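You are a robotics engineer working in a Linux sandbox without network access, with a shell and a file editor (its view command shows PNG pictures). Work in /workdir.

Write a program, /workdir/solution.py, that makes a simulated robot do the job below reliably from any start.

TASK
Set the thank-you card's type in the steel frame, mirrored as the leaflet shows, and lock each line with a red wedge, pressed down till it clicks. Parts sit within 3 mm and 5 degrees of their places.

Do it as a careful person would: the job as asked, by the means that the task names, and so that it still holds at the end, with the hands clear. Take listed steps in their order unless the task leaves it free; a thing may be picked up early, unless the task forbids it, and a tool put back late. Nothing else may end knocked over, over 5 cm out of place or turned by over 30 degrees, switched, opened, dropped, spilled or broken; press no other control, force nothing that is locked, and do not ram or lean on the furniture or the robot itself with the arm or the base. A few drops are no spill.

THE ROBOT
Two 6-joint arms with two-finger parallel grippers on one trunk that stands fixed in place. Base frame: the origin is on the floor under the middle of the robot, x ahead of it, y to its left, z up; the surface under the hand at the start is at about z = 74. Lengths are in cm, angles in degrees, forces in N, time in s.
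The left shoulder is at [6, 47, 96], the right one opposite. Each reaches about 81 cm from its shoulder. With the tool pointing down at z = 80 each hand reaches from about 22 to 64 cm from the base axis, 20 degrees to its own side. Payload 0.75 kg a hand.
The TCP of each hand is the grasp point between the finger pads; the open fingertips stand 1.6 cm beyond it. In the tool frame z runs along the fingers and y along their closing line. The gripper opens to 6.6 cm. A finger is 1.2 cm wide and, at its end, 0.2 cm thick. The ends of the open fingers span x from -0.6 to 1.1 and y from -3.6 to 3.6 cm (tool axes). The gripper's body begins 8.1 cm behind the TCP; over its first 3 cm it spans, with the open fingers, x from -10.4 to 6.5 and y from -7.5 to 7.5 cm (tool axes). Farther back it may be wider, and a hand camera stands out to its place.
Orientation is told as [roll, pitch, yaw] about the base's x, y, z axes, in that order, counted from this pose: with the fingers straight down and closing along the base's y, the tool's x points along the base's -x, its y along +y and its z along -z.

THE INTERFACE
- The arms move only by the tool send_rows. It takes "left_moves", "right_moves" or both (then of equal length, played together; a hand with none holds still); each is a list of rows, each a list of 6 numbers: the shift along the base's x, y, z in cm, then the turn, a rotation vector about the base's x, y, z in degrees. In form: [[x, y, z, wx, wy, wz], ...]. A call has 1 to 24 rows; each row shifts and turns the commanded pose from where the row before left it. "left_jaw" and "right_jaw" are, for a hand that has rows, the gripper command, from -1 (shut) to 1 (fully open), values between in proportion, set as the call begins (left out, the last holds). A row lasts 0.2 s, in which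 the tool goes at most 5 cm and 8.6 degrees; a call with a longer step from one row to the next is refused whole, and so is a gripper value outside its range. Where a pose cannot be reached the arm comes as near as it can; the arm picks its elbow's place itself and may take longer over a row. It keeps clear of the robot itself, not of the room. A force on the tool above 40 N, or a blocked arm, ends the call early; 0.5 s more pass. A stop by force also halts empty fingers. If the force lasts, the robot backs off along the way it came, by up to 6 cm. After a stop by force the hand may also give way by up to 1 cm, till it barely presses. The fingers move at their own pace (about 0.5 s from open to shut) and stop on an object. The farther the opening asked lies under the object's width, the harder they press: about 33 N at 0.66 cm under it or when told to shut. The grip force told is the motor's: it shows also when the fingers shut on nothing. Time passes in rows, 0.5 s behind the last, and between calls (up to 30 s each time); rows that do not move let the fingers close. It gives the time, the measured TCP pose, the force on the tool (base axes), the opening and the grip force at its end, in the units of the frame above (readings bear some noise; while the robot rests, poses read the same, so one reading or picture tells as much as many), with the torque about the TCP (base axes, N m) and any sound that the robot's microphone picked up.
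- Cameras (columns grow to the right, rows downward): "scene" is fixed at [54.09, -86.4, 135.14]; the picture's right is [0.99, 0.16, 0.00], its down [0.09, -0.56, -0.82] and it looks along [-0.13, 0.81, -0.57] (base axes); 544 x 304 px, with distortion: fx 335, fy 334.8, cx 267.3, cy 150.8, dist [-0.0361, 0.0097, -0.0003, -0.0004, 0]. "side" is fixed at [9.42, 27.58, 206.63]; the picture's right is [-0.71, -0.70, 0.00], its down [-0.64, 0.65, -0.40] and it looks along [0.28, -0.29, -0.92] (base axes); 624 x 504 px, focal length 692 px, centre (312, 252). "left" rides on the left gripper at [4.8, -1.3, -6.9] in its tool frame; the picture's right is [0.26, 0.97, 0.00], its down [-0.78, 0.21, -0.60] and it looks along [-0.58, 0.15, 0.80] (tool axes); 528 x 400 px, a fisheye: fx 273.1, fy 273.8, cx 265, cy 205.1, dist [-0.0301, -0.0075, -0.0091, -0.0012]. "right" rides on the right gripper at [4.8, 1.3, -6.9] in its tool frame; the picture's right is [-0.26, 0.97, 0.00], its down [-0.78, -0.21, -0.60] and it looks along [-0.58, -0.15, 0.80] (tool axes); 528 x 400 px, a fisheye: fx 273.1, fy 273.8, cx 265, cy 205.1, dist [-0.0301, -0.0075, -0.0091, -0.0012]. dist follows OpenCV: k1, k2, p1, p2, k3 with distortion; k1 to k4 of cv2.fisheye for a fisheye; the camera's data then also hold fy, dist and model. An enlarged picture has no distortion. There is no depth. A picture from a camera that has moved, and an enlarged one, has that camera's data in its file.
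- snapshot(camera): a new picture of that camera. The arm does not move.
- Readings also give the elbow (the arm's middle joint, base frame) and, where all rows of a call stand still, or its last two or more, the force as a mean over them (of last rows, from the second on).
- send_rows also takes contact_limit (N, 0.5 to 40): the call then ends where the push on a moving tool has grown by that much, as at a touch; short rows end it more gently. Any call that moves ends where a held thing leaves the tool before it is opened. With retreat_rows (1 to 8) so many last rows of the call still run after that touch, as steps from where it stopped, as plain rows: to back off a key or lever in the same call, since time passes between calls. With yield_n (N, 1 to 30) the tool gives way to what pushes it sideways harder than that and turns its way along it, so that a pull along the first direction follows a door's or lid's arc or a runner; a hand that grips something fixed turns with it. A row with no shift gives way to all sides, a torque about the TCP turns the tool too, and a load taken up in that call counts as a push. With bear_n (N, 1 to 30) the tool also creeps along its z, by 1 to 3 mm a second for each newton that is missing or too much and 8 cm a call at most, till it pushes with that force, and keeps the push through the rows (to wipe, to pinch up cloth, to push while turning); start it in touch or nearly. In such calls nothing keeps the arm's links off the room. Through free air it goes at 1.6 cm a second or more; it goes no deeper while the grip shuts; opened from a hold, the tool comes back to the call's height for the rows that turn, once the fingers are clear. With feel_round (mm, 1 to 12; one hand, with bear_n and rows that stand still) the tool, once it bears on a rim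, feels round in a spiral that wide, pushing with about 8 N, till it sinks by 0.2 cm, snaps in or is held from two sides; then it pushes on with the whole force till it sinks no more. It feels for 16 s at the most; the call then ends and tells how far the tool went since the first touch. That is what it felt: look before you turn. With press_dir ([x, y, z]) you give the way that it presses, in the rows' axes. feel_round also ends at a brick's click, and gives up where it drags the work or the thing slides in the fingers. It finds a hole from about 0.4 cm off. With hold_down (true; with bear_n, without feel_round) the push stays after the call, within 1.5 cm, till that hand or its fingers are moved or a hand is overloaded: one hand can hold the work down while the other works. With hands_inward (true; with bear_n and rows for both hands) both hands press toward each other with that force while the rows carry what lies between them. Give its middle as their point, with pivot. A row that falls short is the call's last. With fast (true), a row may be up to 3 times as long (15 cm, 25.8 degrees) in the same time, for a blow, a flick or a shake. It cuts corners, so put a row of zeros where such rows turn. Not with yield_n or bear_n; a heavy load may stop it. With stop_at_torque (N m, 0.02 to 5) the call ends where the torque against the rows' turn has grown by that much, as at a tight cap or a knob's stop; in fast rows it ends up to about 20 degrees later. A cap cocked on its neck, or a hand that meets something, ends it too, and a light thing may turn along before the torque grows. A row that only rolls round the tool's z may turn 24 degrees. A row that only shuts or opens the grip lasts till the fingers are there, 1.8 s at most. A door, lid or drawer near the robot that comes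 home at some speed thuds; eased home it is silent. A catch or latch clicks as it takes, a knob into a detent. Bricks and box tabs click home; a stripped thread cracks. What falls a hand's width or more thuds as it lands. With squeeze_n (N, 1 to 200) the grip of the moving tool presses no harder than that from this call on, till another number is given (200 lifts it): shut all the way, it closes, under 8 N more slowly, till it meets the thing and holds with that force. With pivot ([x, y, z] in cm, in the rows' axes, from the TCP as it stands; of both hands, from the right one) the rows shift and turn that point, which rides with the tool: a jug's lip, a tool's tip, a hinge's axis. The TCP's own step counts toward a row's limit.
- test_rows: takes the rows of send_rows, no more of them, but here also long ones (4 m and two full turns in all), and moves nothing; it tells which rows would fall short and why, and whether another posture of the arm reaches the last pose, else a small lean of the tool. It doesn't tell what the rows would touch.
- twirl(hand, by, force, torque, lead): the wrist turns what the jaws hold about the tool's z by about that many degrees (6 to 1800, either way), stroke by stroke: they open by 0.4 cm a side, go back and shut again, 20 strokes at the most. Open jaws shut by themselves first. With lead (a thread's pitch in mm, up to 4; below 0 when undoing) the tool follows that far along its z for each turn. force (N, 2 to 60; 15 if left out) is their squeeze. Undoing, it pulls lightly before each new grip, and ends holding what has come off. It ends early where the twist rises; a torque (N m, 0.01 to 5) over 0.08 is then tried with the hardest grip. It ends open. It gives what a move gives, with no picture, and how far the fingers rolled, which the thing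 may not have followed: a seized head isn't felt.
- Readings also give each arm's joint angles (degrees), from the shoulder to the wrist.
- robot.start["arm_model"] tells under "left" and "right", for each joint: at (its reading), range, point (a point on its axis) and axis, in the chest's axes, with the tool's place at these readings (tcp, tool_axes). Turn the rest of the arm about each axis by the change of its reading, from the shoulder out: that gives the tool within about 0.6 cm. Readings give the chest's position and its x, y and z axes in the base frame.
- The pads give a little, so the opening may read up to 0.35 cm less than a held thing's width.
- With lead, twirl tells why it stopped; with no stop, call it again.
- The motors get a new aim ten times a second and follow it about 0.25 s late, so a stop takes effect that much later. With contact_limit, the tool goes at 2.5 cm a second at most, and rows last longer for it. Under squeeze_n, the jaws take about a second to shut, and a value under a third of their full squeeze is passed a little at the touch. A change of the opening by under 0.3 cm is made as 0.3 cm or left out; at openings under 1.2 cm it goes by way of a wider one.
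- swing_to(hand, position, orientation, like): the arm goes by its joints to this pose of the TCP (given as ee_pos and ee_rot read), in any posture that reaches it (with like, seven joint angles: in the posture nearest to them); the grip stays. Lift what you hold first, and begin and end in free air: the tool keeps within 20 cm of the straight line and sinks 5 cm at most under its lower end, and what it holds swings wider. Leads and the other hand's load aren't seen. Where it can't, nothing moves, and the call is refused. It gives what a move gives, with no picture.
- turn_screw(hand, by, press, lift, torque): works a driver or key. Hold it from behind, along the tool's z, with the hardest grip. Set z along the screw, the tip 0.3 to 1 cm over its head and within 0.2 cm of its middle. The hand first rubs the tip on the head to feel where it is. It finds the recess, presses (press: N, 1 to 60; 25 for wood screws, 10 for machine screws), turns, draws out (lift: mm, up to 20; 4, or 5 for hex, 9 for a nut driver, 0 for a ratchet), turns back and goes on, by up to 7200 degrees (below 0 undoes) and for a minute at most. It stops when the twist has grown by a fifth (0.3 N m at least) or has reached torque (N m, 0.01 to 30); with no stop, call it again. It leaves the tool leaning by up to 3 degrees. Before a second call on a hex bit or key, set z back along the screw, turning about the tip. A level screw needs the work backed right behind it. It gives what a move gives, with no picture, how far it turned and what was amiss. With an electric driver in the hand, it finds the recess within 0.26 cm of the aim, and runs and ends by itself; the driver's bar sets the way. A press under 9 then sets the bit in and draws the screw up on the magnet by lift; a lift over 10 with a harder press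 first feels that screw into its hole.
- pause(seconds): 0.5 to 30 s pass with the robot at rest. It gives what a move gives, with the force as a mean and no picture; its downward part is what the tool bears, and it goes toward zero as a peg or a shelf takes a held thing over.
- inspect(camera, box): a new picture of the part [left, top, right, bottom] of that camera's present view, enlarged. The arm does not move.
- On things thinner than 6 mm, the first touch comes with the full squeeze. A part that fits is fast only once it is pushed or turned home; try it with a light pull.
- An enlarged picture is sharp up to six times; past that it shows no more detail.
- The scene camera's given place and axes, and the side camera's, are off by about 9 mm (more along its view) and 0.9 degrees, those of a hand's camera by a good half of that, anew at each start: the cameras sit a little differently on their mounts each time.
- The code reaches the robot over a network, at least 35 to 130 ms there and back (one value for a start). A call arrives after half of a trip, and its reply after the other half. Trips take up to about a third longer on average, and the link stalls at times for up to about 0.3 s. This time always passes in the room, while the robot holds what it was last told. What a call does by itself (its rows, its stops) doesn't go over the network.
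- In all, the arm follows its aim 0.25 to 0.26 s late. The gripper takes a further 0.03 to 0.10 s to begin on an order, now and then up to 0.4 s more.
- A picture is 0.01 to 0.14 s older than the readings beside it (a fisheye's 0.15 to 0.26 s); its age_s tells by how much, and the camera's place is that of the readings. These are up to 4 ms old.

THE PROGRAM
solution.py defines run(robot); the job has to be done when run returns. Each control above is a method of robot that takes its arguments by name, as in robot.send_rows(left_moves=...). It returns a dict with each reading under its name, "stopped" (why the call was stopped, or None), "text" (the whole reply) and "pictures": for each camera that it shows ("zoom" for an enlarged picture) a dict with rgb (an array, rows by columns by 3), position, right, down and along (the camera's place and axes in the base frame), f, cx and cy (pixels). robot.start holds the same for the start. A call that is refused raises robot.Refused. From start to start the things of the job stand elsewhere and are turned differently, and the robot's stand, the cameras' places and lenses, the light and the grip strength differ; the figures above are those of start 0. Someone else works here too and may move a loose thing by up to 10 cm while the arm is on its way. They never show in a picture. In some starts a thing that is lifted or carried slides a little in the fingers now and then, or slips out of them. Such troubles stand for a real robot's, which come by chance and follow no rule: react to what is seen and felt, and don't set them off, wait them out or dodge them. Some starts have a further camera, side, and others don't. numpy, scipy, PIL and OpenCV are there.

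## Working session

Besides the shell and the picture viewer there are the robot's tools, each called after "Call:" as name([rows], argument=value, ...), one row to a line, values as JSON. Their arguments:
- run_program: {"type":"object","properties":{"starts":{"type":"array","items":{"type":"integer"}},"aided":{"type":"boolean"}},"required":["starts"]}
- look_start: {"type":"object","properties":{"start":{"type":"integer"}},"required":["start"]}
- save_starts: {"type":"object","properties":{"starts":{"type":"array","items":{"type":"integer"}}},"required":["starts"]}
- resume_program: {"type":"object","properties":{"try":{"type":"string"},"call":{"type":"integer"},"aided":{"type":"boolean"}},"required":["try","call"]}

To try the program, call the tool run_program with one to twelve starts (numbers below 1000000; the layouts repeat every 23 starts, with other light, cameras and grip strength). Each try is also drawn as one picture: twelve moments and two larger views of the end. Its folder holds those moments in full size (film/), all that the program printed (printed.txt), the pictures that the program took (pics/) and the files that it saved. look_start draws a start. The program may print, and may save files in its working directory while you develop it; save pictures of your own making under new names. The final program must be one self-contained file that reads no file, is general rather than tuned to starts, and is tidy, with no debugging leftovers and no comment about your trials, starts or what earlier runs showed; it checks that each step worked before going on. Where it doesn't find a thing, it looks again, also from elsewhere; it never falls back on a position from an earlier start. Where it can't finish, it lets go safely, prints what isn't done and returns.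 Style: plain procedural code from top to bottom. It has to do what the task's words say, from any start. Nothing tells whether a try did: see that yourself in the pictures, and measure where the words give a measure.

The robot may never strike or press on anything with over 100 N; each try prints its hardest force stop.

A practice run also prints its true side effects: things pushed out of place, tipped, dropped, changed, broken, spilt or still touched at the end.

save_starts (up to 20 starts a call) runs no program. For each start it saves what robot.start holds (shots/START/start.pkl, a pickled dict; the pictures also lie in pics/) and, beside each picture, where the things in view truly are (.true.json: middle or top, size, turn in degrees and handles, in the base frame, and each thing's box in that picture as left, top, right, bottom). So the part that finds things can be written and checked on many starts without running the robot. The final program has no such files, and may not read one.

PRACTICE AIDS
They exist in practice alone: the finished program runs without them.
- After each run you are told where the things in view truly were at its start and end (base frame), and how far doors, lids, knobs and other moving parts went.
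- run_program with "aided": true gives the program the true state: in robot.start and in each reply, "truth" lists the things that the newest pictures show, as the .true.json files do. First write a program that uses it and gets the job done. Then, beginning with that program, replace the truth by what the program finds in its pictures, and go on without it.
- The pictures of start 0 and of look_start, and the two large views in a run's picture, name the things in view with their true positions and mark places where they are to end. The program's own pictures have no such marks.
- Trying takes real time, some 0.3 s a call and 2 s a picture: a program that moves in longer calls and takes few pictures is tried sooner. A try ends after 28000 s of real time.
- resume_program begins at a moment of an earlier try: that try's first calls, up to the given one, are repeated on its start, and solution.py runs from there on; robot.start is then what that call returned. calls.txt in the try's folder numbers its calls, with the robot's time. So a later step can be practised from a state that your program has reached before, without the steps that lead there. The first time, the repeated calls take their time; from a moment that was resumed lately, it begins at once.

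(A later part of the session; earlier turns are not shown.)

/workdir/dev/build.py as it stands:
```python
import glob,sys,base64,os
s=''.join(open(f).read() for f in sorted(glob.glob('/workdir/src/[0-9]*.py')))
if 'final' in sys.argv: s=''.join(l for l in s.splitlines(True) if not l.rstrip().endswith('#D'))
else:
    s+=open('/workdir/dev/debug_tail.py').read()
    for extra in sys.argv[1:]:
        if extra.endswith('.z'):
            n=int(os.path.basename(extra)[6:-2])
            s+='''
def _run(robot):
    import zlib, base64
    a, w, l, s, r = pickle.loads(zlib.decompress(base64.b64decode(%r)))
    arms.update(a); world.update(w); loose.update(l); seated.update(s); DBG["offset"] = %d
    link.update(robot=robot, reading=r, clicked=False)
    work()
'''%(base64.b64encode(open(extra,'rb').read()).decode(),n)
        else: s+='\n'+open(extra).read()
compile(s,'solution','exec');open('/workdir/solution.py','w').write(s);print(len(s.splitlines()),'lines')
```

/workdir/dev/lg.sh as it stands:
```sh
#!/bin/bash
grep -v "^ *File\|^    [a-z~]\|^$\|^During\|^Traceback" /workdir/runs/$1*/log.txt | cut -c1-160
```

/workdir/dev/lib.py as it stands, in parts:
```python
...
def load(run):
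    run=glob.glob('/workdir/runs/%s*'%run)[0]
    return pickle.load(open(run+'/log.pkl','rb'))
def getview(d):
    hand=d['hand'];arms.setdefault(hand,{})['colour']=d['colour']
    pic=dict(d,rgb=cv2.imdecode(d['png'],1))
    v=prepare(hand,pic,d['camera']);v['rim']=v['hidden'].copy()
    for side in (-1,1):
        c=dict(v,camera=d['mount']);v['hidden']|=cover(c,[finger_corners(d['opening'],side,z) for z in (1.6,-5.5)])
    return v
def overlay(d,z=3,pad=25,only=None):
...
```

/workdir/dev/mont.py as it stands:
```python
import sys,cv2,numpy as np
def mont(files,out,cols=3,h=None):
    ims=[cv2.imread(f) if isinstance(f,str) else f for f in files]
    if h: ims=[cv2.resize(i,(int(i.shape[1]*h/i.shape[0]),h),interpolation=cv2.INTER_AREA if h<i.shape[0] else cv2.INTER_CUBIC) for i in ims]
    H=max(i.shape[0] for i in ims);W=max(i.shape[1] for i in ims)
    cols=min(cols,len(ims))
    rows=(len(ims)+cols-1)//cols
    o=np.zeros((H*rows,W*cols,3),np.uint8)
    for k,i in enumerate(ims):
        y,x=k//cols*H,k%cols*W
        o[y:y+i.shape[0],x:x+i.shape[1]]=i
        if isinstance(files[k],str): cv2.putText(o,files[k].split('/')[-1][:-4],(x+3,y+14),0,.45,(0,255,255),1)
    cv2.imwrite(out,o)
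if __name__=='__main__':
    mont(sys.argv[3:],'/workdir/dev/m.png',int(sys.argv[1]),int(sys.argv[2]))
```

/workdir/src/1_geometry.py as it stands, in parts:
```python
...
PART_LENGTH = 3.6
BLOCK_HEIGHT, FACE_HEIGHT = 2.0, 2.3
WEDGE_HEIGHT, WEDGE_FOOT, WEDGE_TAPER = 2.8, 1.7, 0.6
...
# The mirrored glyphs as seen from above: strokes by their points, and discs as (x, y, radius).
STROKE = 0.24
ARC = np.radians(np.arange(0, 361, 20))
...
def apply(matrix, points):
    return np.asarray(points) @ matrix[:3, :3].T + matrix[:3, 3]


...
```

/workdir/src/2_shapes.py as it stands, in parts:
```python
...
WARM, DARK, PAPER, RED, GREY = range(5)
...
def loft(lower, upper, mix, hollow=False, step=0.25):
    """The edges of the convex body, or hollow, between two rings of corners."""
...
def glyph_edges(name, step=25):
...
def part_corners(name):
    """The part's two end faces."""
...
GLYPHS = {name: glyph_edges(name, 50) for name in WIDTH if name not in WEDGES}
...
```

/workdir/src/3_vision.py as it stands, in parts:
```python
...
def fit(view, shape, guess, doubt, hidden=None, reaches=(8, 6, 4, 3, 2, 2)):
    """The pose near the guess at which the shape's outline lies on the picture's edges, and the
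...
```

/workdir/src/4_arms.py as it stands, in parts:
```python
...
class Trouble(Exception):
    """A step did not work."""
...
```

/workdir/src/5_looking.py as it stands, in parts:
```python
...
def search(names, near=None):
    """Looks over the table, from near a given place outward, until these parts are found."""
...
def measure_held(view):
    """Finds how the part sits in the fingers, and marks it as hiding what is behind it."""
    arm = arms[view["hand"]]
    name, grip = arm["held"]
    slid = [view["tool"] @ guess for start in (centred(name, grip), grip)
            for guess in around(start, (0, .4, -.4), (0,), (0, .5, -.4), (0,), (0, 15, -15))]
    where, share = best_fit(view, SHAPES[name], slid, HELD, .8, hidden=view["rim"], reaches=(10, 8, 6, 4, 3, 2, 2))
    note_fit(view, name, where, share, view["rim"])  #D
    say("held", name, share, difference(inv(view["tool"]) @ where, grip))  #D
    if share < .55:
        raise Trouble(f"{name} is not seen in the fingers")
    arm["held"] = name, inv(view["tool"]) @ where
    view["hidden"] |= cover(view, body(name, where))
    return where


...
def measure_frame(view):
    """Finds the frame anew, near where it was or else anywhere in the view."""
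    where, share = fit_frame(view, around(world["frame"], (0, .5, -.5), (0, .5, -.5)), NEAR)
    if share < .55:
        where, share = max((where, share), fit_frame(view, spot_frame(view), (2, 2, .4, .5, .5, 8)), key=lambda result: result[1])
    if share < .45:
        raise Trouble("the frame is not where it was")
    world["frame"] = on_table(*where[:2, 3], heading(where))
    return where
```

```bash
cd /workdir && dev/lg.sh 015; python3 dev/build.py
```

```text
 885 #576 v-1 checkpoint 576
 893 #581 v-1 shove [ 0.13 -0.5  -0.17 -0.3   0.15 -0.66] [-10.2, -13.7, 4.3]
 901 #586 v0 frame 0.65 [ 0.23  0.08 -0.13  0.01  0.06 -1.34]
 910 #590 v0 shove [-1.57  1.28 -0.17 -0.12  0.33  1.54] [-22.8, -7.9, 6.0]
 917 #595 v1 frame 0.61 [ 0.45  0.19 -0.13 -0.07  0.05 -0.06]
 917 #595 v1 home [-1.16 -0.32  0.    0.    0.   -2.13]
1354 lines
```

Call:
run_program(starts=[1,14,15,8], aided=true)

```text
start 1: the program ran to its end; ended at 967 s after 605 calls; force stops 0; side effects: none; picture: runs/016_start1/film.png
truly, at the start (base frame, cm): letter t block middle [61.4, -24.3, 75.2], turned -89.0 degrees; letter h block middle [42.5, 19.6, 75.2], turned 96.0 degrees; letter a block middle [47.8, -36.1, 75.2], turned -102.0 degrees; letter n block middle [50.0, 18.7, 75.2], turned 32.0 degrees; letter k block middle [68.9, -26.2, 75.2], turned -71.0 degrees; flower block middle [68.0, 18.7, 75.2], turned -137.0 degrees; letter y block middle [44.8, 4.5, 75.2], turned 91.0 degrees; letter o block middle [49.1, -22.9, 75.2], turned -101.0 degrees; letter u block middle [47.7, 11.0, 75.2], turned -127.0 degrees; heart block middle [61.1, -33.9, 75.2], turned -94.0 degrees; locking wedge middle [46.6, -13.6, 75.4], turned -83.0 degrees; locking wedge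 middle [70.0, 12.2, 75.4], turned -20.0 degrees; printing frame middle [59.5, -5.0, 74.8], turned -90.0 degrees; letter l block middle [61.5, -29.0, 75.2], turned -85.0 degrees; letter e block middle [61.5, 26.5, 75.2], turned 82.0 degrees
truly, at the end (base frame, cm): letter t block middle [59.5, -13.5, 75.8], turned -89.0 degrees; letter h block middle [59.5, -10.7, 75.8], turned -89.0 degrees; letter a block middle [59.4, -7.6, 75.8], turned -89.0 degrees; letter n block middle [59.4, -4.6, 75.8], turned -89.0 degrees; letter k block middle [59.3, -1.8, 75.8], turned -89.0 degrees; flower block middle [53.8, -13.3, 75.8], turned -89.0 degrees; letter y block middle [53.8, -10.4, 75.8], turned -89.0 degrees; letter o block middle [53.7, -7.5, 75.8], turned 91.0 degrees; letter u block middle [53.7, -4.7, 75.8], turned -89.0 degrees; heart block middle [53.6, -1.9, 75.8], turned -89.0 degrees; locking wedge middle [59.3, 0.9, 76.0], turned -90.0 degrees; locking wedge middle [53.6, 0.8, 76.0], turned -89.0 degrees; letter e block middle [61.5, 26.5, 75.2], turned 82.0 degrees; letter l block middle [61.5, -29.0, 75.2], turned -85.0 degrees; paper pad middle [64.0, 49.0, 74.6], turned -95.0 degrees; ink case middle [57.0, -60.0, 74.9], turned -82.0 degrees
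calls 605 views 85 real 668 sim 966.5 troubles 1

start 14: the program ran to its end; ended at 929 s after 577 calls; force stops 0; side effects: none; picture: runs/016_start14/film.png
truly, at the start (base frame, cm): letter t block middle [59.6, -20.6, 75.2], turned -72.0 degrees; letter h block middle [47.8, 17.3, 75.2], turned 59.0 degrees; letter a block middle [65.9, -31.1, 75.2], turned -123.0 degrees; letter n block middle [49.7, 31.1, 75.2], turned 34.0 degrees; letter k block middle [70.0, -15.4, 75.2], turned -113.0 degrees; flower block middle [62.6, 18.1, 75.2], turned -179.0 degrees; letter y block middle [43.4, 9.9, 75.2], turned 120.0 degrees; letter o block middle [44.5, -26.9, 75.2], turned -108.0 degrees; letter u block middle [50.9, 11.4, 75.2], turned -121.0 degrees; heart block middle [58.4, -39.1, 75.2], turned -85.0 degrees; locking wedge middle [50.7, -19.8, 75.4], turned -94.0 degrees; locking wedge middle [66.6, 6.2, 75.4], turned 2.0 degrees; letter l block middle [56.5, -29.0, 75.2], turned -85.0 degrees; printing frame middle [54.5, -5.0, 74.8], turned -90.0 degrees; letter e block middle [56.5, 26.5, 75.2], turned 82.0 degrees
truly, at the end (base frame, cm): letter t block middle [54.0, -12.6, 75.8], turned -89.0 degrees; letter h block middle [53.9, -9.7, 75.8], turned -89.0 degrees; letter a block middle [53.9, -6.7, 75.8], turned -89.0 degrees; letter n block middle [53.8, -3.7, 75.8], turned -89.0 degrees; letter k block middle [53.7, -0.8, 75.8], turned -89.0 degrees; flower block middle [48.3, -12.4, 75.8], turned 91.0 degrees; letter y block middle [48.2, -9.5, 75.8], turned -89.0 degrees; letter o block middle [48.2, -6.6, 75.8], turned 91.0 degrees; letter u block middle [48.1, -3.8, 75.8], turned -89.0 degrees; heart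 block middle [48.1, -1.0, 75.8], turned -89.0 degrees; locking wedge middle [53.7, 1.8, 76.0], turned -89.0 degrees; locking wedge middle [48.0, 1.7, 76.0], turned -89.0 degrees; letter l block middle [56.5, -29.0, 75.2], turned -85.0 degrees; letter e block middle [56.5, 26.5, 75.2], turned 82.0 degrees; paper pad middle [59.0, 49.0, 74.6], turned -95.0 degrees; ink case middle [52.0, -60.0, 74.9], turned -82.0 degrees
calls 577 views 88 real 646 sim 928.7 troubles 1

start 15: the program ran to its end; ended at 446 s after 259 calls; force stops 0; side effects: ty flower is still touched; picture: runs/016_start15/film.png
truly, at the start (base frame, cm): letter t block middle [54.0, -31.5, 75.2], turned -51.0 degrees; letter h block middle [36.3, -1.1, 75.2], turned 86.0 degrees; letter a block middle [56.1, -49.8, 75.2], turned -118.0 degrees; letter n block middle [37.8, 11.2, 75.2], turned 32.0 degrees; letter k block middle [63.3, -32.5, 75.2], turned -82.0 degrees; flower block middle [61.8, 8.2, 75.2], turned 166.0 degrees; letter y block middle [44.7, -0.4, 75.2], turned 98.0 degrees; letter o block middle [44.5, -41.1, 75.2], turned -77.0 degrees; letter u block middle [53.1, 2.1, 75.2], turned -104.0 degrees; heart block middle [43.6, -34.1, 75.2], turned -63.0 degrees; locking wedge middle [38.2, -20.3, 75.4], turned -73.0 degrees; locking wedge middle [62.9, 1.3, 75.4], turned -6.0 degrees; letter l block middle [56.5, -39.0, 75.2], turned -85.0 degrees; printing frame middle [54.5, -15.0, 74.8], turned -90.0 degrees; letter e block middle [56.5, 16.5, 75.2], turned 82.0 degrees
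truly, at the end (base frame, cm): letter t block middle [51.3, -24.6, 75.8], turned -89.0 degrees; letter h block middle [51.3, -21.8, 75.8], turned 91.0 degrees; letter a block middle [51.2, -18.6, 75.8], turned -89.0 degrees; letter n block middle [51.2, -15.6, 75.8], turned 91.0 degrees; letter k block middle [51.2, -12.7, 75.8], turned -89.0 degrees; flower block middle [37.2, -12.1, 78.4], turned 91.0 degrees; letter y block middle [44.7, -0.4, 75.2], turned 98.0 degrees; letter o block middle [44.5, -41.1, 75.2], turned -77.0 degrees; letter u block middle [53.1, 2.1, 75.2], turned -104.0 degrees; heart block middle [43.6, -34.1, 75.2], turned -63.0 degrees; locking wedge middle [36.4, -20.2, 75.4], turned -77.0 degrees; locking wedge middle [62.9, 1.3, 75.4], turned -6.0 degrees; printing frame middle [49.9, -17.5, 74.8], turned -90.0 degrees; letter l block middle [56.5, -39.0, 75.2], turned -85.0 degrees; letter e block middle [56.5, 16.5, 75.2], turned 82.0 degrees; ink case middle [52.0, -70.0, 74.9], turned -82.0 degrees
 File "solution.py", line 1263, in persist
    recover()
    ~~~~~~~^^
  File "solution.py", line 1249, in recover
    put_down(hand, min(places, key=lambda place: strain(hand, place @ inv(grip)) + distance(place, where) / 20), 5.5)
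    ~~~~~~~~^^^^^^^^^^^^^^^^^^^^^^^^^^^^^^^^^^^^^^^^^^^^^^^^^^^^^^^^^^^^^^^^^^^^^^^^^^^^^^^^^^^^^^^^^^^^^^^^^^^^^^^^^
  File "solution.py", line 1073, in put_down
    measure_held(view)
    ~~~~~~~~~~~~^^^^^^
  File "solution.py", line 832, in measure_held
    raise Trouble(f"{name} is not seen in the fingers")
<run_path>.Trouble: flower is not seen in the fingers

calls 259 views 48 real 308 sim 445.9 troubles 1

start 8: the program ran to its end; ended at 948 s after 597 calls; force stops 0; side effects: none; picture: runs/016_start8/film.png
truly, at the start (base frame, cm): letter t block middle [54.9, -21.8, 75.2], turned -119.0 degrees; letter h block middle [37.4, 8.0, 75.2], turned 79.0 degrees; letter a block middle [58.3, -34.4, 75.2], turned -84.0 degrees; letter n block middle [44.7, 19.6, 75.2], turned -26.0 degrees; letter k block middle [65.2, -19.3, 75.2], turned -61.0 degrees; flower block middle [63.0, 17.6, 75.2], turned -169.0 degrees; letter y block middle [36.3, -0.9, 75.2], turned 121.0 degrees; letter o block middle [37.7, -16.8, 75.2], turned -79.0 degrees; letter u block middle [50.6, 16.3, 75.2], turned -61.0 degrees; heart block middle [44.8, -23.7, 75.2], turned -87.0 degrees; locking wedge middle [49.2, -18.5, 75.4], turned -88.0 degrees; locking wedge middle [67.8, 7.8, 75.4], turned 7.0 degrees; letter l block middle [56.5, -29.0, 75.2], turned -85.0 degrees; printing frame middle [54.5, -5.0, 74.8], turned -90.0 degrees; letter e block middle [56.5, 26.5, 75.2], turned 82.0 degrees; ink case middle [52.0, -60.0, 74.9], turned -82.0 degrees
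truly, at the end (base frame, cm): letter t block middle [54.5, -12.3, 75.8], turned -89.0 degrees; letter h block middle [54.5, -9.5, 75.8], turned 91.0 degrees; letter a block middle [54.4, -6.5, 75.8], turned -89.0 degrees; letter n block middle [54.4, -3.5, 75.8], turned 91.0 degrees; letter k block middle [54.3, -0.6, 75.8], turned -89.0 degrees; flower block middle [48.8, -12.2, 75.8], turned 91.0 degrees; letter y block middle [48.8, -9.3, 75.8], turned -89.0 degrees; letter o block middle [48.7, -6.4, 75.8], turned 91.0 degrees; letter u block middle [48.7, -3.6, 75.8], turned -89.0 degrees; heart block middle [48.7, -0.8, 75.8], turned -89.0 degrees; locking wedge middle [54.3, 2.1, 76.0], turned -89.0 degrees; locking wedge middle [48.7, 2.0, 76.0], turned -89.0 degrees; letter l block middle [56.5, -29.0, 75.2], turned -85.0 degrees; letter e block middle [56.5, 26.5, 75.2], turned 82.0 degrees; paper pad middle [59.0, 49.0, 74.6], turned -95.0 degrees; ink case middle [52.0, -60.0, 74.9], turned -82.0 degrees
calls 597 views 85 real 662 sim 948.4 troubles 0
```

```bash
cd /workdir && cat > dev/sum.py <<'E'
import sys,glob,re,numpy as np
np.set_printoptions(precision=2,suppress=True,linewidth=200)
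def vec(l):
    m=re.search(r'\[([^\]]*)\]',l);return np.array(m.group(1).replace(',',' ').split(),float)
for r in sorted(f for a in sys.argv[1:] for f in glob.glob('/workdir/runs/%s*'%a)):
    try: lines=open(r+'/log.txt').read().splitlines()
    except Exception: print(r,'no log');continue
    print('==',r.split('/')[-1]);sh={};forces=[];last=0;plans=0
    for l in lines:
        w=l.split()
        if len(w)<4: continue
        if 'Trouble' in l or 'Error' in l: print('   ',l[:150]);continue
        if not w[1].startswith('#'): continue
        k=w[3];show=False
        if k in('take','held','frame'):
            s=float(re.search(r' (-?\d\.\d\d) \[',l).group(1));sh.setdefault(k,[]).append(s);v=vec(l)
            if len(v)==6: show=s<(.5 if k=='frame' else .62) or abs(v[:3]).max()>(.9 if k!='held' else .35) or abs(v[3:]).max()>5
        elif k=='IN': v=vec(l);show=abs(v[:3]).max()>.3
        elif k=='press': last=w[4]
        elif k=='HEARD':
            if 'snap' in l: forces.append(last);last=0
            else: show=True
        elif k=='plan': plans+=1;show=float(re.search(r' (\d+\.\d\d) ',l).group(1))>4
        elif k in('at','put'): show=abs(vec(l)[:3]).max()>.35
        elif k in ('ready','down','wall','floor','slid','checkpoint','part','shut','calibrated','dock','shove','rail','mount'): pass
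        else: show=True
        if show: print('  ',l[:150])
    print('   min shares',{k:min(v) for k,v in sh.items()},'snap after',forces,'moves',plans)
E
python3 dev/sum.py 016
```

```text
== 016_start1
    258 #140 v29 docked [-0.45 -0.42  0.    0.    0.    0.23]
    268 #144 v30 take T 0.04 [  0.02   0.72  -0.    -0.     0.   -20.05]
    268 #144 v30 TROUBLE set_part ('T',) T was not where it had been
    961 #603 v84 home [-1.42 -1.35  0.    0.    0.    0.52]
   min shares {'frame': 0.6, 'take': 0.04, 'held': 0.65} snap after ['12', '16'] moves 10
== 016_start14
    231 #131 v32 docked [ 0.02 -0.25  0.    0.    0.    0.3 ]
    422 #260 v48 plan K 5.30 right grip 165.00 44.00 to [33. 12.] -91.06
    444 #273 v50 held K 0.74 [ 0.14  0.03  0.16 11.66 13.81  8.56]
    447 #275 v50 put [ 0.36  0.14  0.34  0.85  0.14 -0.29]
    591 #363 v61 take Y 0.06 [  0.73   0.27  -0.    -0.    -0.   -20.05]
    598 #366 v62 TROUBLE set_part ('Y',) Y was not where it had been
    808 #504 v79 plan wedge 2 6.40 left grip -5.48 50.08 to [ 31. -14.] -91.00
    834 #519 v81 put [ 0.31 -0.25  0.44 -0.73 -0.15  0.37]
    924 #575 v87 home [-1.96 -0.47  0.    0.    0.    0.95]
   min shares {'frame': 0.65, 'take': 0.06, 'held': 0.68} snap after ['12', '12'] moves 9
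== 016_start15
    212 #112 v29 docked [-0.41  0.13  0.    0.    0.    0.58]
    442 #255 v46 held flower 0.49 [ 0.04  0.25  0.16 -0.36 -0.75 -0.33]
    442 #255 v46 TROUBLE set_part ('flower',) flower is not seen in the fingers
    446 #259 v47 held flower 0.47 [ 0.13  0.25 -0.01  0.18  0.7  -0.54]
        raise Trouble(f"{name} is not seen in the fingers")
    <run_path>.Trouble: flower is not seen in the fingers
        raise Trouble(f"{name} is not seen in the fingers")
    <run_path>.Trouble: flower is not seen in the fingers
   min shares {'frame': 0.58, 'take': 0.72, 'held': 0.47} snap after [] moves 2
== 016_start8
    294 #160 v33 docked [-0.3  -0.41  0.    0.    0.    0.49]
    548 #329 v54 put [ 0.27 -0.28  0.37 -0.97 -0.14  0.43]
    622 #382 v60 IN Y [-0.08  0.    0.52  0.27  1.03  0.6 ] False
    826 #525 v76 plan wedge 2 6.85 left grip -20.48 50.08 to [ 29. -10.] -91.22
    853 #540 v78 put [ 0.16 -0.31  0.5  -1.03  0.17  0.32]
    943 #595 v84 home [-1.39 -0.25  0.    0.    0.    0.88]
   min shares {'frame': 0.55, 'take': 0.79, 'held': 0.62} snap after ['20', '24'] moves 9
```

```bash
cd /workdir && grep -n "flower" runs/016_start15/log.txt | head; cat > /tmp/a.py <<'E'
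exec(open('/workdir/dev/lib.py').read())
L=load('016_start15');M=load('016_start14');N=load('016_start8')
mont([overlay(L['views'][i],3,50) for i in (45,46,47)]+[overlay(M['views'][i],3,50) for i in (49,50)]+[overlay(N['views'][i],3,50) for i in (78,)],'dev/m.png',3,500)
E
python3 /tmp/a.py
```

```text
22: 170 #86 v25   part flower [61.76  7.95 74.21] 166.68 (array([-0.04, -0.25]), 166.0)
119: 418 #242 v44 plan flower 1.90 left grip 180.00 44.00 to [ 37. -12.] 91.22
120: 427 #246 v45 take flower 0.72 [ 0.04  0.08 -0.09  0.    0.    0.17]
123: 442 #255 v46 held flower 0.49 [ 0.04  0.25  0.16 -0.36 -0.75 -0.33]
124: 442 #255 v46 TROUBLE set_part ('flower',) flower is not seen in the fingers
125: 446 #259 v47 held flower 0.47 [ 0.13  0.25 -0.01  0.18  0.7  -0.54]
143:<run_path>.Trouble: flower is not seen in the fingers
168:<run_path>.Trouble: flower is not seen in the fingers
```

View /workdir/dev/m.png

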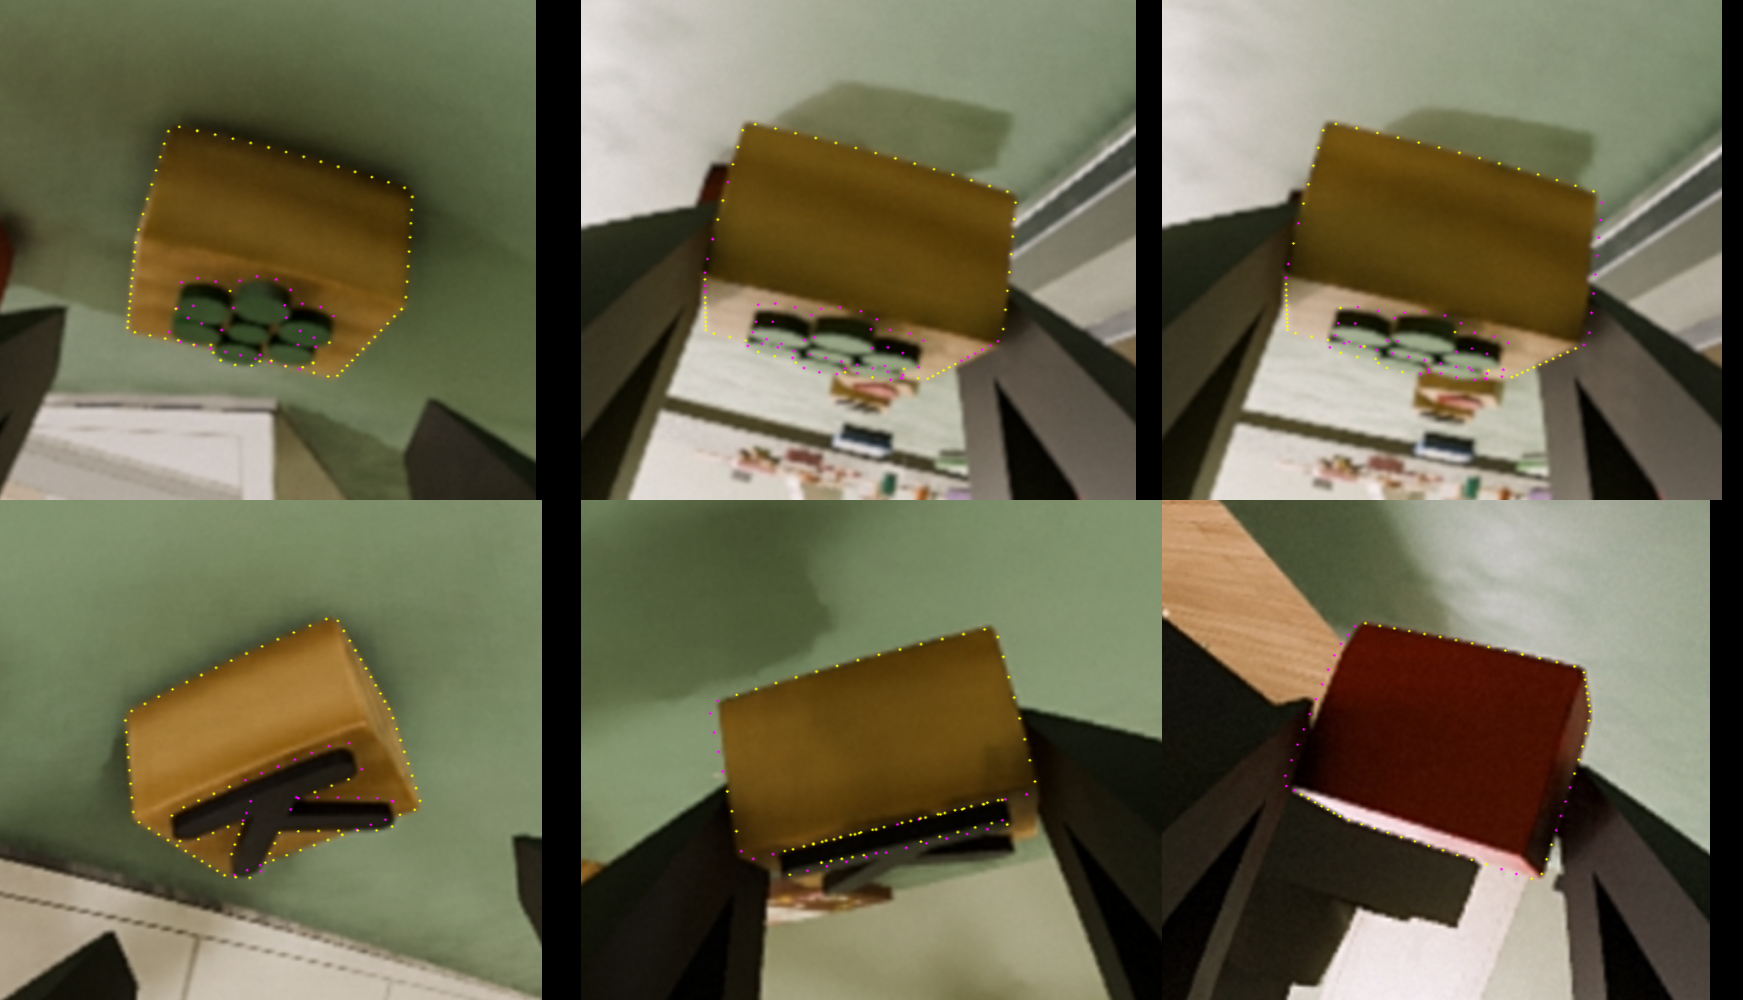

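```bash
cd /workdir && cat > /tmp/a.py <<'E'
exec(open('/workdir/dev/lib.py').read())
V=[]
for run in ('016_start15','016_start14','016_start8','016_start1'):
  L=load(run)
  for i,d in enumerate(L['views']):
    for name,w,share,hid in d['fits']:
        if name in GLYPHS and share>.45:
            c=apply(inv(w),d['camera'][:3,3]);el=np.degrees(np.arctan2(c[2]-2,norm(c[:2])))
            if el<58 or i%9==0:
                v=getview(d);V.append((dict((k,v[k]) for k in v if k not in('rgb','png','fits','truth')),name,w,np.unpackbits(hid).reshape(v['hidden'].shape)>0,el))
print(len(V),np.round(sorted(x[4] for x in V)))
def cost():
    S={n:np.r_[loft(*part_corners(n),WARM),glyph_edges(n)] for n in GLYPHS}
    return np.mean([fit(v,S[n],w,(.4,.4,.4,4,4,4),h,reaches=(4,3,2,2))[1] for v,n,w,h,el in V])
for BLOCK_HEIGHT in (1.9,2.0,2.05,2.1,2.15):
    r=[]
    for FACE_HEIGHT in (2.15,2.2,2.25,2.3,2.35): r.append(cost())
    print(BLOCK_HEIGHT,np.round(np.array(r)*100,1))
BLOCK_HEIGHT,FACE_HEIGHT=2.0,2.3
for STROKE in (.2,.22,.24,.26): print(STROKE,cost())
E
python3 /tmp/a.py
```

```text
43 [-0. -0. 14. 15. 23. 27. 29. 29. 30. 30. 35. 36. 37. 37. 42. 42. 49. 54. 54. 55. 55. 55. 55. 55. 56. 56. 57. 57. 57. 57. 58. 60. 63. 63. 82. 82. 83. 83. 83. 84. 85. 85. 85.]
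1.9 [76.1 75.1 71.2 67.6 64.4]
2.0 [74.9 79.  81.2 78.9 73.9]
2.05 [75.1 77.8 81.7 83.3 81.1]
2.1 [74.3 75.  78.3 82.4 84.1]
2.15 [71.7 72.6 73.9 76.7 80.7]
0.2 0.7473598097662778
0.22 0.7931575282334956
0.24 0.7891232706606913
0.26 0.7301939538045935
```

```bash
cd /workdir && sed -i 's/BLOCK_HEIGHT, FACE_HEIGHT = 2.0, 2.3/BLOCK_HEIGHT, FACE_HEIGHT = 2.06, 2.3/; s/^STROKE = 0.24/STROKE = 0.23/' src/1_geometry.py && sed -i 's/    if share < .55:\n        raise Trouble(f"{name} is not seen/X/' src/5_looking.py && python3 - <<'E'
p='/workdir/src/5_looking.py';s=open(p).read()
s=s.replace('''    if share < .55:
        raise Trouble(f"{name} is not seen''','''    if share < .45:
        raise Trouble(f"{name} is not seen''');open(p,'w').write(s)
E
python3 dev/build.py
```

```text
1354 lines
```

Call:
run_program(starts=[2,3,4,17,13,21], aided=true)

```text
start 2: the program ran to its end; ended at 984 s after 584 calls; force stops 0; side effects: none; picture: runs/017_start2/film.png
truly, at the start (base frame, cm): letter t block middle [53.7, -19.9, 75.2], turned -110.0 degrees; letter h block middle [56.2, 18.1, 75.2], turned 78.0 degrees; letter a block middle [61.2, -39.8, 75.2], turned -95.0 degrees; letter n block middle [47.3, 26.0, 75.2], turned -27.0 degrees; letter k block middle [63.7, -20.3, 75.2], turned -100.0 degrees; flower block middle [63.1, 11.0, 75.2], turned -143.0 degrees; letter y block middle [38.2, 3.8, 75.2], turned 126.0 degrees; letter o block middle [38.1, -29.7, 75.2], turned -98.0 degrees; letter u block middle [48.0, 12.6, 75.2], turned -64.0 degrees; heart block middle [45.9, -29.6, 75.2], turned -81.0 degrees; locking wedge middle [40.8, -22.8, 75.4], turned -101.0 degrees; locking wedge middle [62.1, 17.5, 75.4], turned 26.0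 degrees; letter l block middle [56.5, -29.0, 75.2], turned -85.0 degrees; printing frame middle [54.5, -5.0, 74.8], turned -90.0 degrees; ink case middle [52.0, -60.0, 74.9], turned -82.0 degrees; ink case middle [64.0, -58.0, 74.9], turned -102.0 degrees
truly, at the end (base frame, cm): letter t block middle [54.3, -13.0, 75.8], turned -91.0 degrees; letter h block middle [54.3, -10.2, 75.8], turned -91.0 degrees; letter a block middle [54.4, -7.1, 75.8], turned -91.0 degrees; letter n block middle [54.4, -4.1, 75.8], turned 89.0 degrees; letter k block middle [54.5, -1.3, 75.8], turned -91.0 degrees; flower block middle [48.6, -12.6, 75.8], turned -91.0 degrees; letter y block middle [48.6, -9.7, 75.8], turned -91.0 degrees; letter o block middle [48.7, -6.9, 75.8], turned 89.0 degrees; letter u block middle [48.7, -4.1, 75.8], turned -91.0 degrees; heart block middle [48.8, -1.2, 75.8], turned -91.0 degrees; locking wedge middle [54.6, 1.4, 76.0], turned -91.0 degrees; locking wedge middle [48.9, 1.5, 76.0], turned 88.0 degrees; letter l block middle [56.5, -29.0, 75.2], turned -85.0 degrees; letter e block middle [56.5, 26.5, 75.2], turned 82.0 degrees; paper pad middle [59.0, 49.0, 74.6], turned -95.0 degrees; ink case middle [52.0, -60.0, 74.9], turned -82.0 degrees
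calls 584 views 92 real 690 sim 983.7 troubles 1

start 3: the program ran to its end; ended at 915 s after 571 calls; force stops 0; side effects: none; picture: runs/017_start3/film.png
truly, at the start (base frame, cm): letter t block middle [57.0, -20.2, 75.2], turned -59.0 degrees; letter h block middle [39.7, 7.7, 75.2], turned 63.0 degrees; letter a block middle [66.0, -37.2, 75.2], turned -92.0 degrees; letter n block middle [52.5, 17.7, 75.2], turned -5.0 degrees; letter k block middle [64.1, -18.3, 75.2], turned -102.0 degrees; flower block middle [60.3, 20.3, 75.2], turned 153.0 degrees; letter y block middle [47.3, 11.7, 75.2], turned 100.0 degrees; letter o block middle [41.5, -21.5, 75.2], turned -108.0 degrees; letter u block middle [60.3, 13.1, 75.2], turned -112.0 degrees; heart block middle [47.7, -28.3, 75.2], turned -107.0 degrees; locking wedge middle [47.6, -20.5, 75.4], turned -94.0 degrees; locking wedge middle [66.1, 13.9, 75.4], turned -10.0 degrees; printing frame middle [54.5, -5.0, 74.8], turned -90.0 degrees; letter l block middle [56.5, -29.0, 75.2], turned -85.0 degrees
truly, at the end (base frame, cm): letter t block middle [54.6, -13.4, 75.8], turned -93.0 degrees; letter h block middle [54.8, -10.6, 75.8], turned -93.0 degrees; letter a block middle [54.9, -7.6, 75.8], turned -93.0 degrees; letter n block middle [55.1, -4.6, 75.8], turned 87.0 degrees; letter k block middle [55.2, -1.7, 75.8], turned -93.0 degrees; flower block middle [49.0, -12.9, 75.8], turned 87.0 degrees; letter y block middle [49.1, -10.0, 75.8], turned -93.0 degrees; letter o block middle [49.3, -7.1, 75.8], turned 87.0 degrees; letter u block middle [49.4, -4.3, 75.8], turned -93.0 degrees; heart block middle [49.6, -1.5, 75.8], turned -93.0 degrees; locking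 wedge middle [55.4, 1.0, 76.0], turned -93.0 degrees; locking wedge middle [49.7, 1.3, 76.0], turned -93.0 degrees; letter l block middle [56.5, -29.0, 75.2], turned -85.0 degrees; letter e block middle [56.5, 26.5, 75.2], turned 82.0 degrees; paper pad middle [59.0, 49.0, 74.6], turned -95.0 degrees; ink case middle [52.0, -60.0, 74.9], turned -82.0 degrees
calls 571 views 83 real 678 sim 915.4 troubles 0

start 4: the program ran to its end; ended at 990 s after 639 calls; force stops 0; side effects: none; picture: runs/017_start4/film.png
truly, at the start (base frame, cm): letter t block middle [55.7, -22.7, 75.2], turned -82.0 degrees; letter h block middle [42.7, 18.5, 75.2], turned 60.0 degrees; letter a block middle [66.8, -27.9, 75.2], turned -113.0 degrees; letter n block middle [56.3, 19.7, 75.2], turned -18.0 degrees; letter k block middle [67.8, -17.3, 75.2], turned -118.0 degrees; flower block middle [43.6, 9.6, 75.2], turned 180.0 degrees; letter y block middle [41.9, 1.6, 75.2], turned 74.0 degrees; letter o block middle [49.2, -25.1, 75.2], turned -53.0 degrees; letter u block middle [56.0, 13.0, 75.2], turned -96.0 degrees; heart block middle [60.3, -39.2, 75.2], turned -112.0 degrees; locking wedge middle [41.8, -23.0, 75.4], turned -105.0 degrees; locking wedge middle [62.1, 16.3, 75.4], turned -16.0 degrees; letter l block middle [56.5, -29.0, 75.2], turned -85.0 degrees; printing frame middle [54.5, -5.0, 74.8], turned -90.0 degrees; letter e block middle [56.5, 26.5, 75.2], turned 82.0 degrees; ink case middle [52.0, -60.0, 74.9], turned -82.0 degrees
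truly, at the end (base frame, cm): letter t block middle [54.4, -12.5, 75.8], turned -90.0 degrees; letter h block middle [54.4, -9.7, 75.8], turned -90.0 degrees; letter a block middle [54.5, -6.6, 75.8], turned -90.0 degrees; letter n block middle [54.5, -3.6, 75.8], turned 90.0 degrees; letter k block middle [54.5, -0.8, 75.8], turned -90.0 degrees; flower block middle [48.8, -12.2, 75.8], turned 90.0 degrees; letter y block middle [48.8, -9.3, 75.8], turned -90.0 degrees; letter o block middle [48.8, -6.4, 75.8], turned 90.0 degrees; letter u block middle [48.8, -3.6, 75.8], turned -90.0 degrees; heart block middle [48.8, -0.8, 75.8], turned -90.0 degrees; locking wedge middle [54.5, 1.9, 76.0], turned -90.0 degrees; locking wedge middle [48.9, 2.0, 76.0], turned -91.0 degrees; letter e block middle [56.5, 26.5, 75.2], turned 82.0 degrees; letter l block middle [56.5, -29.0, 75.2], turned -85.0 degrees; paper pad middle [59.0, 49.0, 74.6], turned -95.0 degrees; ink case middle [52.0, -60.0, 74.9], turned -82.0 degrees
calls 639 views 92 real 752 sim 989.6 troubles 3

start 17: the program ran to its end; ended at 1387 s after 880 calls; force stops 1, the hardest at 40 N; side effects: none; picture: runs/017_start17/film.png
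truly, at the start (base frame, cm): letter t block middle [59.8, -23.2, 75.2], turned -77.0 degrees; letter h block middle [45.5, 16.7, 75.2], turned 79.0 degrees; letter a block middle [74.5, -30.9, 75.2], turned -107.0 degrees; letter n block middle [56.1, 30.3, 75.2], turned -17.0 degrees; letter k block middle [68.4, -19.1, 75.2], turned -83.0 degrees; flower block middle [59.7, 20.5, 75.2], turned 175.0 degrees; letter y block middle [43.1, 1.9, 75.2], turned 97.0 degrees; letter o block middle [45.2, -23.2, 75.2], turned -59.0 degrees; letter u block middle [57.5, 10.9, 75.2], turned -63.0 degrees; heart block middle [50.1, -32.1, 75.2], turned -101.0 degrees; locking wedge middle [42.6, -13.1, 75.4], turned -114.0 degrees; locking wedge middle [70.8, 15.1, 75.4], turned -31.0 degrees; printing frame middle [59.5, -5.0, 74.8], turned -90.0 degrees; letter e block middle [61.5, 26.5, 75.2], turned 82.0 degrees; letter l block middle [61.5, -29.0, 75.2], turned -85.0 degrees
truly, at the end (base frame, cm): letter t block middle [57.0, -12.9, 75.8], turned -90.0 degrees; letter h block middle [57.0, -10.1, 75.8], turned 90.0 degrees; letter a block middle [57.0, -7.0, 75.8], turned -90.0 degrees; letter n block middle [57.0, -4.0, 75.8], turned 90.0 degrees; letter k block middle [57.0, -1.2, 75.8], turned -90.0 degrees; flower block middle [51.3, -12.6, 75.8], turned 90.0 degrees; letter y block middle [51.3, -9.7, 75.8], turned -90.0 degrees; letter o block middle [51.4, -6.8, 75.8], turned 90.0 degrees; letter u block middle [51.4, -4.0, 75.8], turned -90.0 degrees; heart block middle [51.4, -1.2, 75.8], turned -90.0 degrees; locking wedge middle [57.1, 1.5, 76.0], turned -90.0 degrees; locking wedge middle [51.4, 1.5, 76.0], turned 90.0 degrees; printing frame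 middle [55.8, -5.8, 74.8], turned -90.0 degrees; letter l block middle [61.5, -29.0, 75.2], turned -85.0 degrees; letter e block middle [61.5, 26.5, 75.2], turned 82.0 degrees; paper pad middle [64.0, 49.0, 74.6], turned -95.0 degrees
^^^^^^^^^^^^^^^^^^^^^^^^^^^^^^^^^^^^^^^^^^^^^^^^^^^^^^^^^^^^^^^^^^^^^^^^^^^^^^^^^^^^^^^^^^^^^^^^^^^^^^^^^^^^^^^^^^^^^
  File "solution.py", line 525, in follow
    send(hand, rows + [np.zeros(6)] * rest, **options)
    ~~~~^^^^^^^^^^^^^^^^^^^^^^^^^^^^^^^^^^^^^^^^^^^^^^
  File "solution.py", line 509, in send
    raise Trouble(f"the {hand} arm was stopped ({link['reading']['stopped']})")
<run_path>.Trouble: the right arm was stopped (stopped in row 19 (right hand): the force on the tool passed its limit at 40 N (the readings are from after the stop); the commanded pose is now the measured one)

calls 880 views 124 real 1066 sim 1387.4 troubles 4

start 13: the program ran to its end; ended at 1011 s after 623 calls; force stops 0; side effects: none; picture: runs/017_start13/film.png
truly, at the start (base frame, cm): letter t block middle [68.9, -15.0, 75.2], turned -115.0 degrees; letter h block middle [41.7, 18.7, 75.2], turned 67.0 degrees; letter a block middle [69.4, -30.5, 75.2], turned -60.0 degrees; letter n block middle [49.2, 28.2, 75.2], turned 6.0 degrees; letter k block middle [62.2, -25.0, 75.2], turned -83.0 degrees; flower block middle [56.6, 18.3, 75.2], turned -161.0 degrees; letter y block middle [36.3, -1.2, 75.2], turned 83.0 degrees; letter o block middle [43.5, -25.5, 75.2], turned -110.0 degrees; letter u block middle [53.0, 11.3, 75.2], turned -123.0 degrees; heart block middle [37.5, -23.6, 75.2], turned -99.0 degrees; locking wedge middle [43.8, -18.9, 75.4], turned -102.0 degrees; locking wedge middle [64.2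, 13.3, 75.4], turned -34.0 degrees; letter e block middle [56.5, 26.5, 75.2], turned 82.0 degrees; printing frame middle [54.5, -5.0, 74.8], turned -90.0 degrees; letter l block middle [56.5, -29.0, 75.2], turned -85.0 degrees
truly, at the end (base frame, cm): letter t block middle [55.0, -13.0, 75.8], turned -91.0 degrees; letter h block middle [55.0, -10.2, 75.8], turned -91.0 degrees; letter a block middle [55.1, -7.1, 75.8], turned -91.0 degrees; letter n block middle [55.1, -4.1, 75.8], turned -91.0 degrees; letter k block middle [55.1, -1.3, 75.8], turned -91.0 degrees; flower block middle [49.3, -12.6, 75.8], turned 89.0 degrees; letter y block middle [49.4, -9.7, 75.8], turned -91.0 degrees; letter o block middle [49.4, -6.9, 75.8], turned 89.0 degrees; letter u block middle [49.4, -4.1, 75.8], turned -91.0 degrees; heart block middle [49.5, -1.2, 75.8], turned -91.0 degrees; locking wedge middle [55.2, 1.4, 76.0], turned -91.0 degrees; locking wedge middle [49.5, 1.5, 76.0], turned -91.0 degrees; letter l block middle [56.5, -29.0, 75.2], turned -85.0 degrees; letter e block middle [56.5, 26.5, 75.2], turned 82.0 degrees; paper pad middle [59.0, 49.0, 74.6], turned -95.0 degrees; ink case middle [52.0, -60.0, 74.9], turned -82.0 degrees
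calls 623 views 99 real 711 sim 1010.8 troubles 0

start 21: the program ran to its end; ended at 916 s after 571 calls; force stops 0; side effects: none; picture: runs/017_start21/film.png
truly, at the start (base frame, cm): letter t block middle [55.6, -26.0, 75.2], turned -97.0 degrees; letter h block middle [42.5, 3.8, 75.2], turned 104.0 degrees; letter a block middle [56.7, -45.2, 75.2], turned -106.0 degrees; letter n block middle [39.0, 14.3, 75.2], turned -32.0 degrees; letter k block middle [65.0, -26.0, 75.2], turned -91.0 degrees; flower block middle [65.4, 13.1, 75.2], turned -175.0 degrees; letter y block middle [42.8, -3.9, 75.2], turned 102.0 degrees; letter o block middle [37.6, -33.6, 75.2], turned -100.0 degrees; letter u block middle [58.0, 9.7, 75.2], turned -110.0 degrees; heart block middle [38.2, -39.8, 75.2], turned -99.0 degrees; locking wedge middle [37.5, -21.7, 75.4], turned -78.0 degrees; locking wedge middle [65.1, 3.7, 75.4], turned 28.0 degrees; printing frame middle [54.5, -10.0, 74.8], turned -90.0 degrees; letter l block middle [56.5, -34.0, 75.2], turned -85.0 degrees; letter e block middle [56.5, 21.5, 75.2], turned 82.0 degrees
truly, at the end (base frame, cm): letter t block middle [55.0, -17.7, 75.8], turned -92.0 degrees; letter h block middle [55.1, -14.9, 75.8], turned 88.0 degrees; letter a block middle [55.2, -11.9, 75.8], turned -92.0 degrees; letter n block middle [55.3, -8.9, 75.8], turned 88.0 degrees; letter k block middle [55.3, -6.0, 75.8], turned -92.0 degrees; flower block middle [49.3, -17.3, 75.8], turned 88.0 degrees; letter y block middle [49.4, -14.4, 75.8], turned -92.0 degrees; letter o block middle [49.5, -11.6, 75.8], turned 88.0 degrees; letter u block middle [49.6, -8.7, 75.8], turned -92.0 degrees; heart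 block middle [49.7, -5.9, 75.8], turned -92.0 degrees; locking wedge middle [55.5, -3.4, 76.0], turned -92.0 degrees; locking wedge middle [49.8, -3.2, 76.0], turned 88.0 degrees; letter l block middle [56.5, -34.0, 75.2], turned -85.0 degrees; paper pad middle [59.0, 44.0, 74.6], turned -95.0 degrees; letter e block middle [56.5, 21.5, 75.2], turned 82.0 degrees; ink case middle [52.0, -65.0, 74.9], turned -82.0 degrees
calls 571 views 86 real 698 sim 916.2 troubles 0
```

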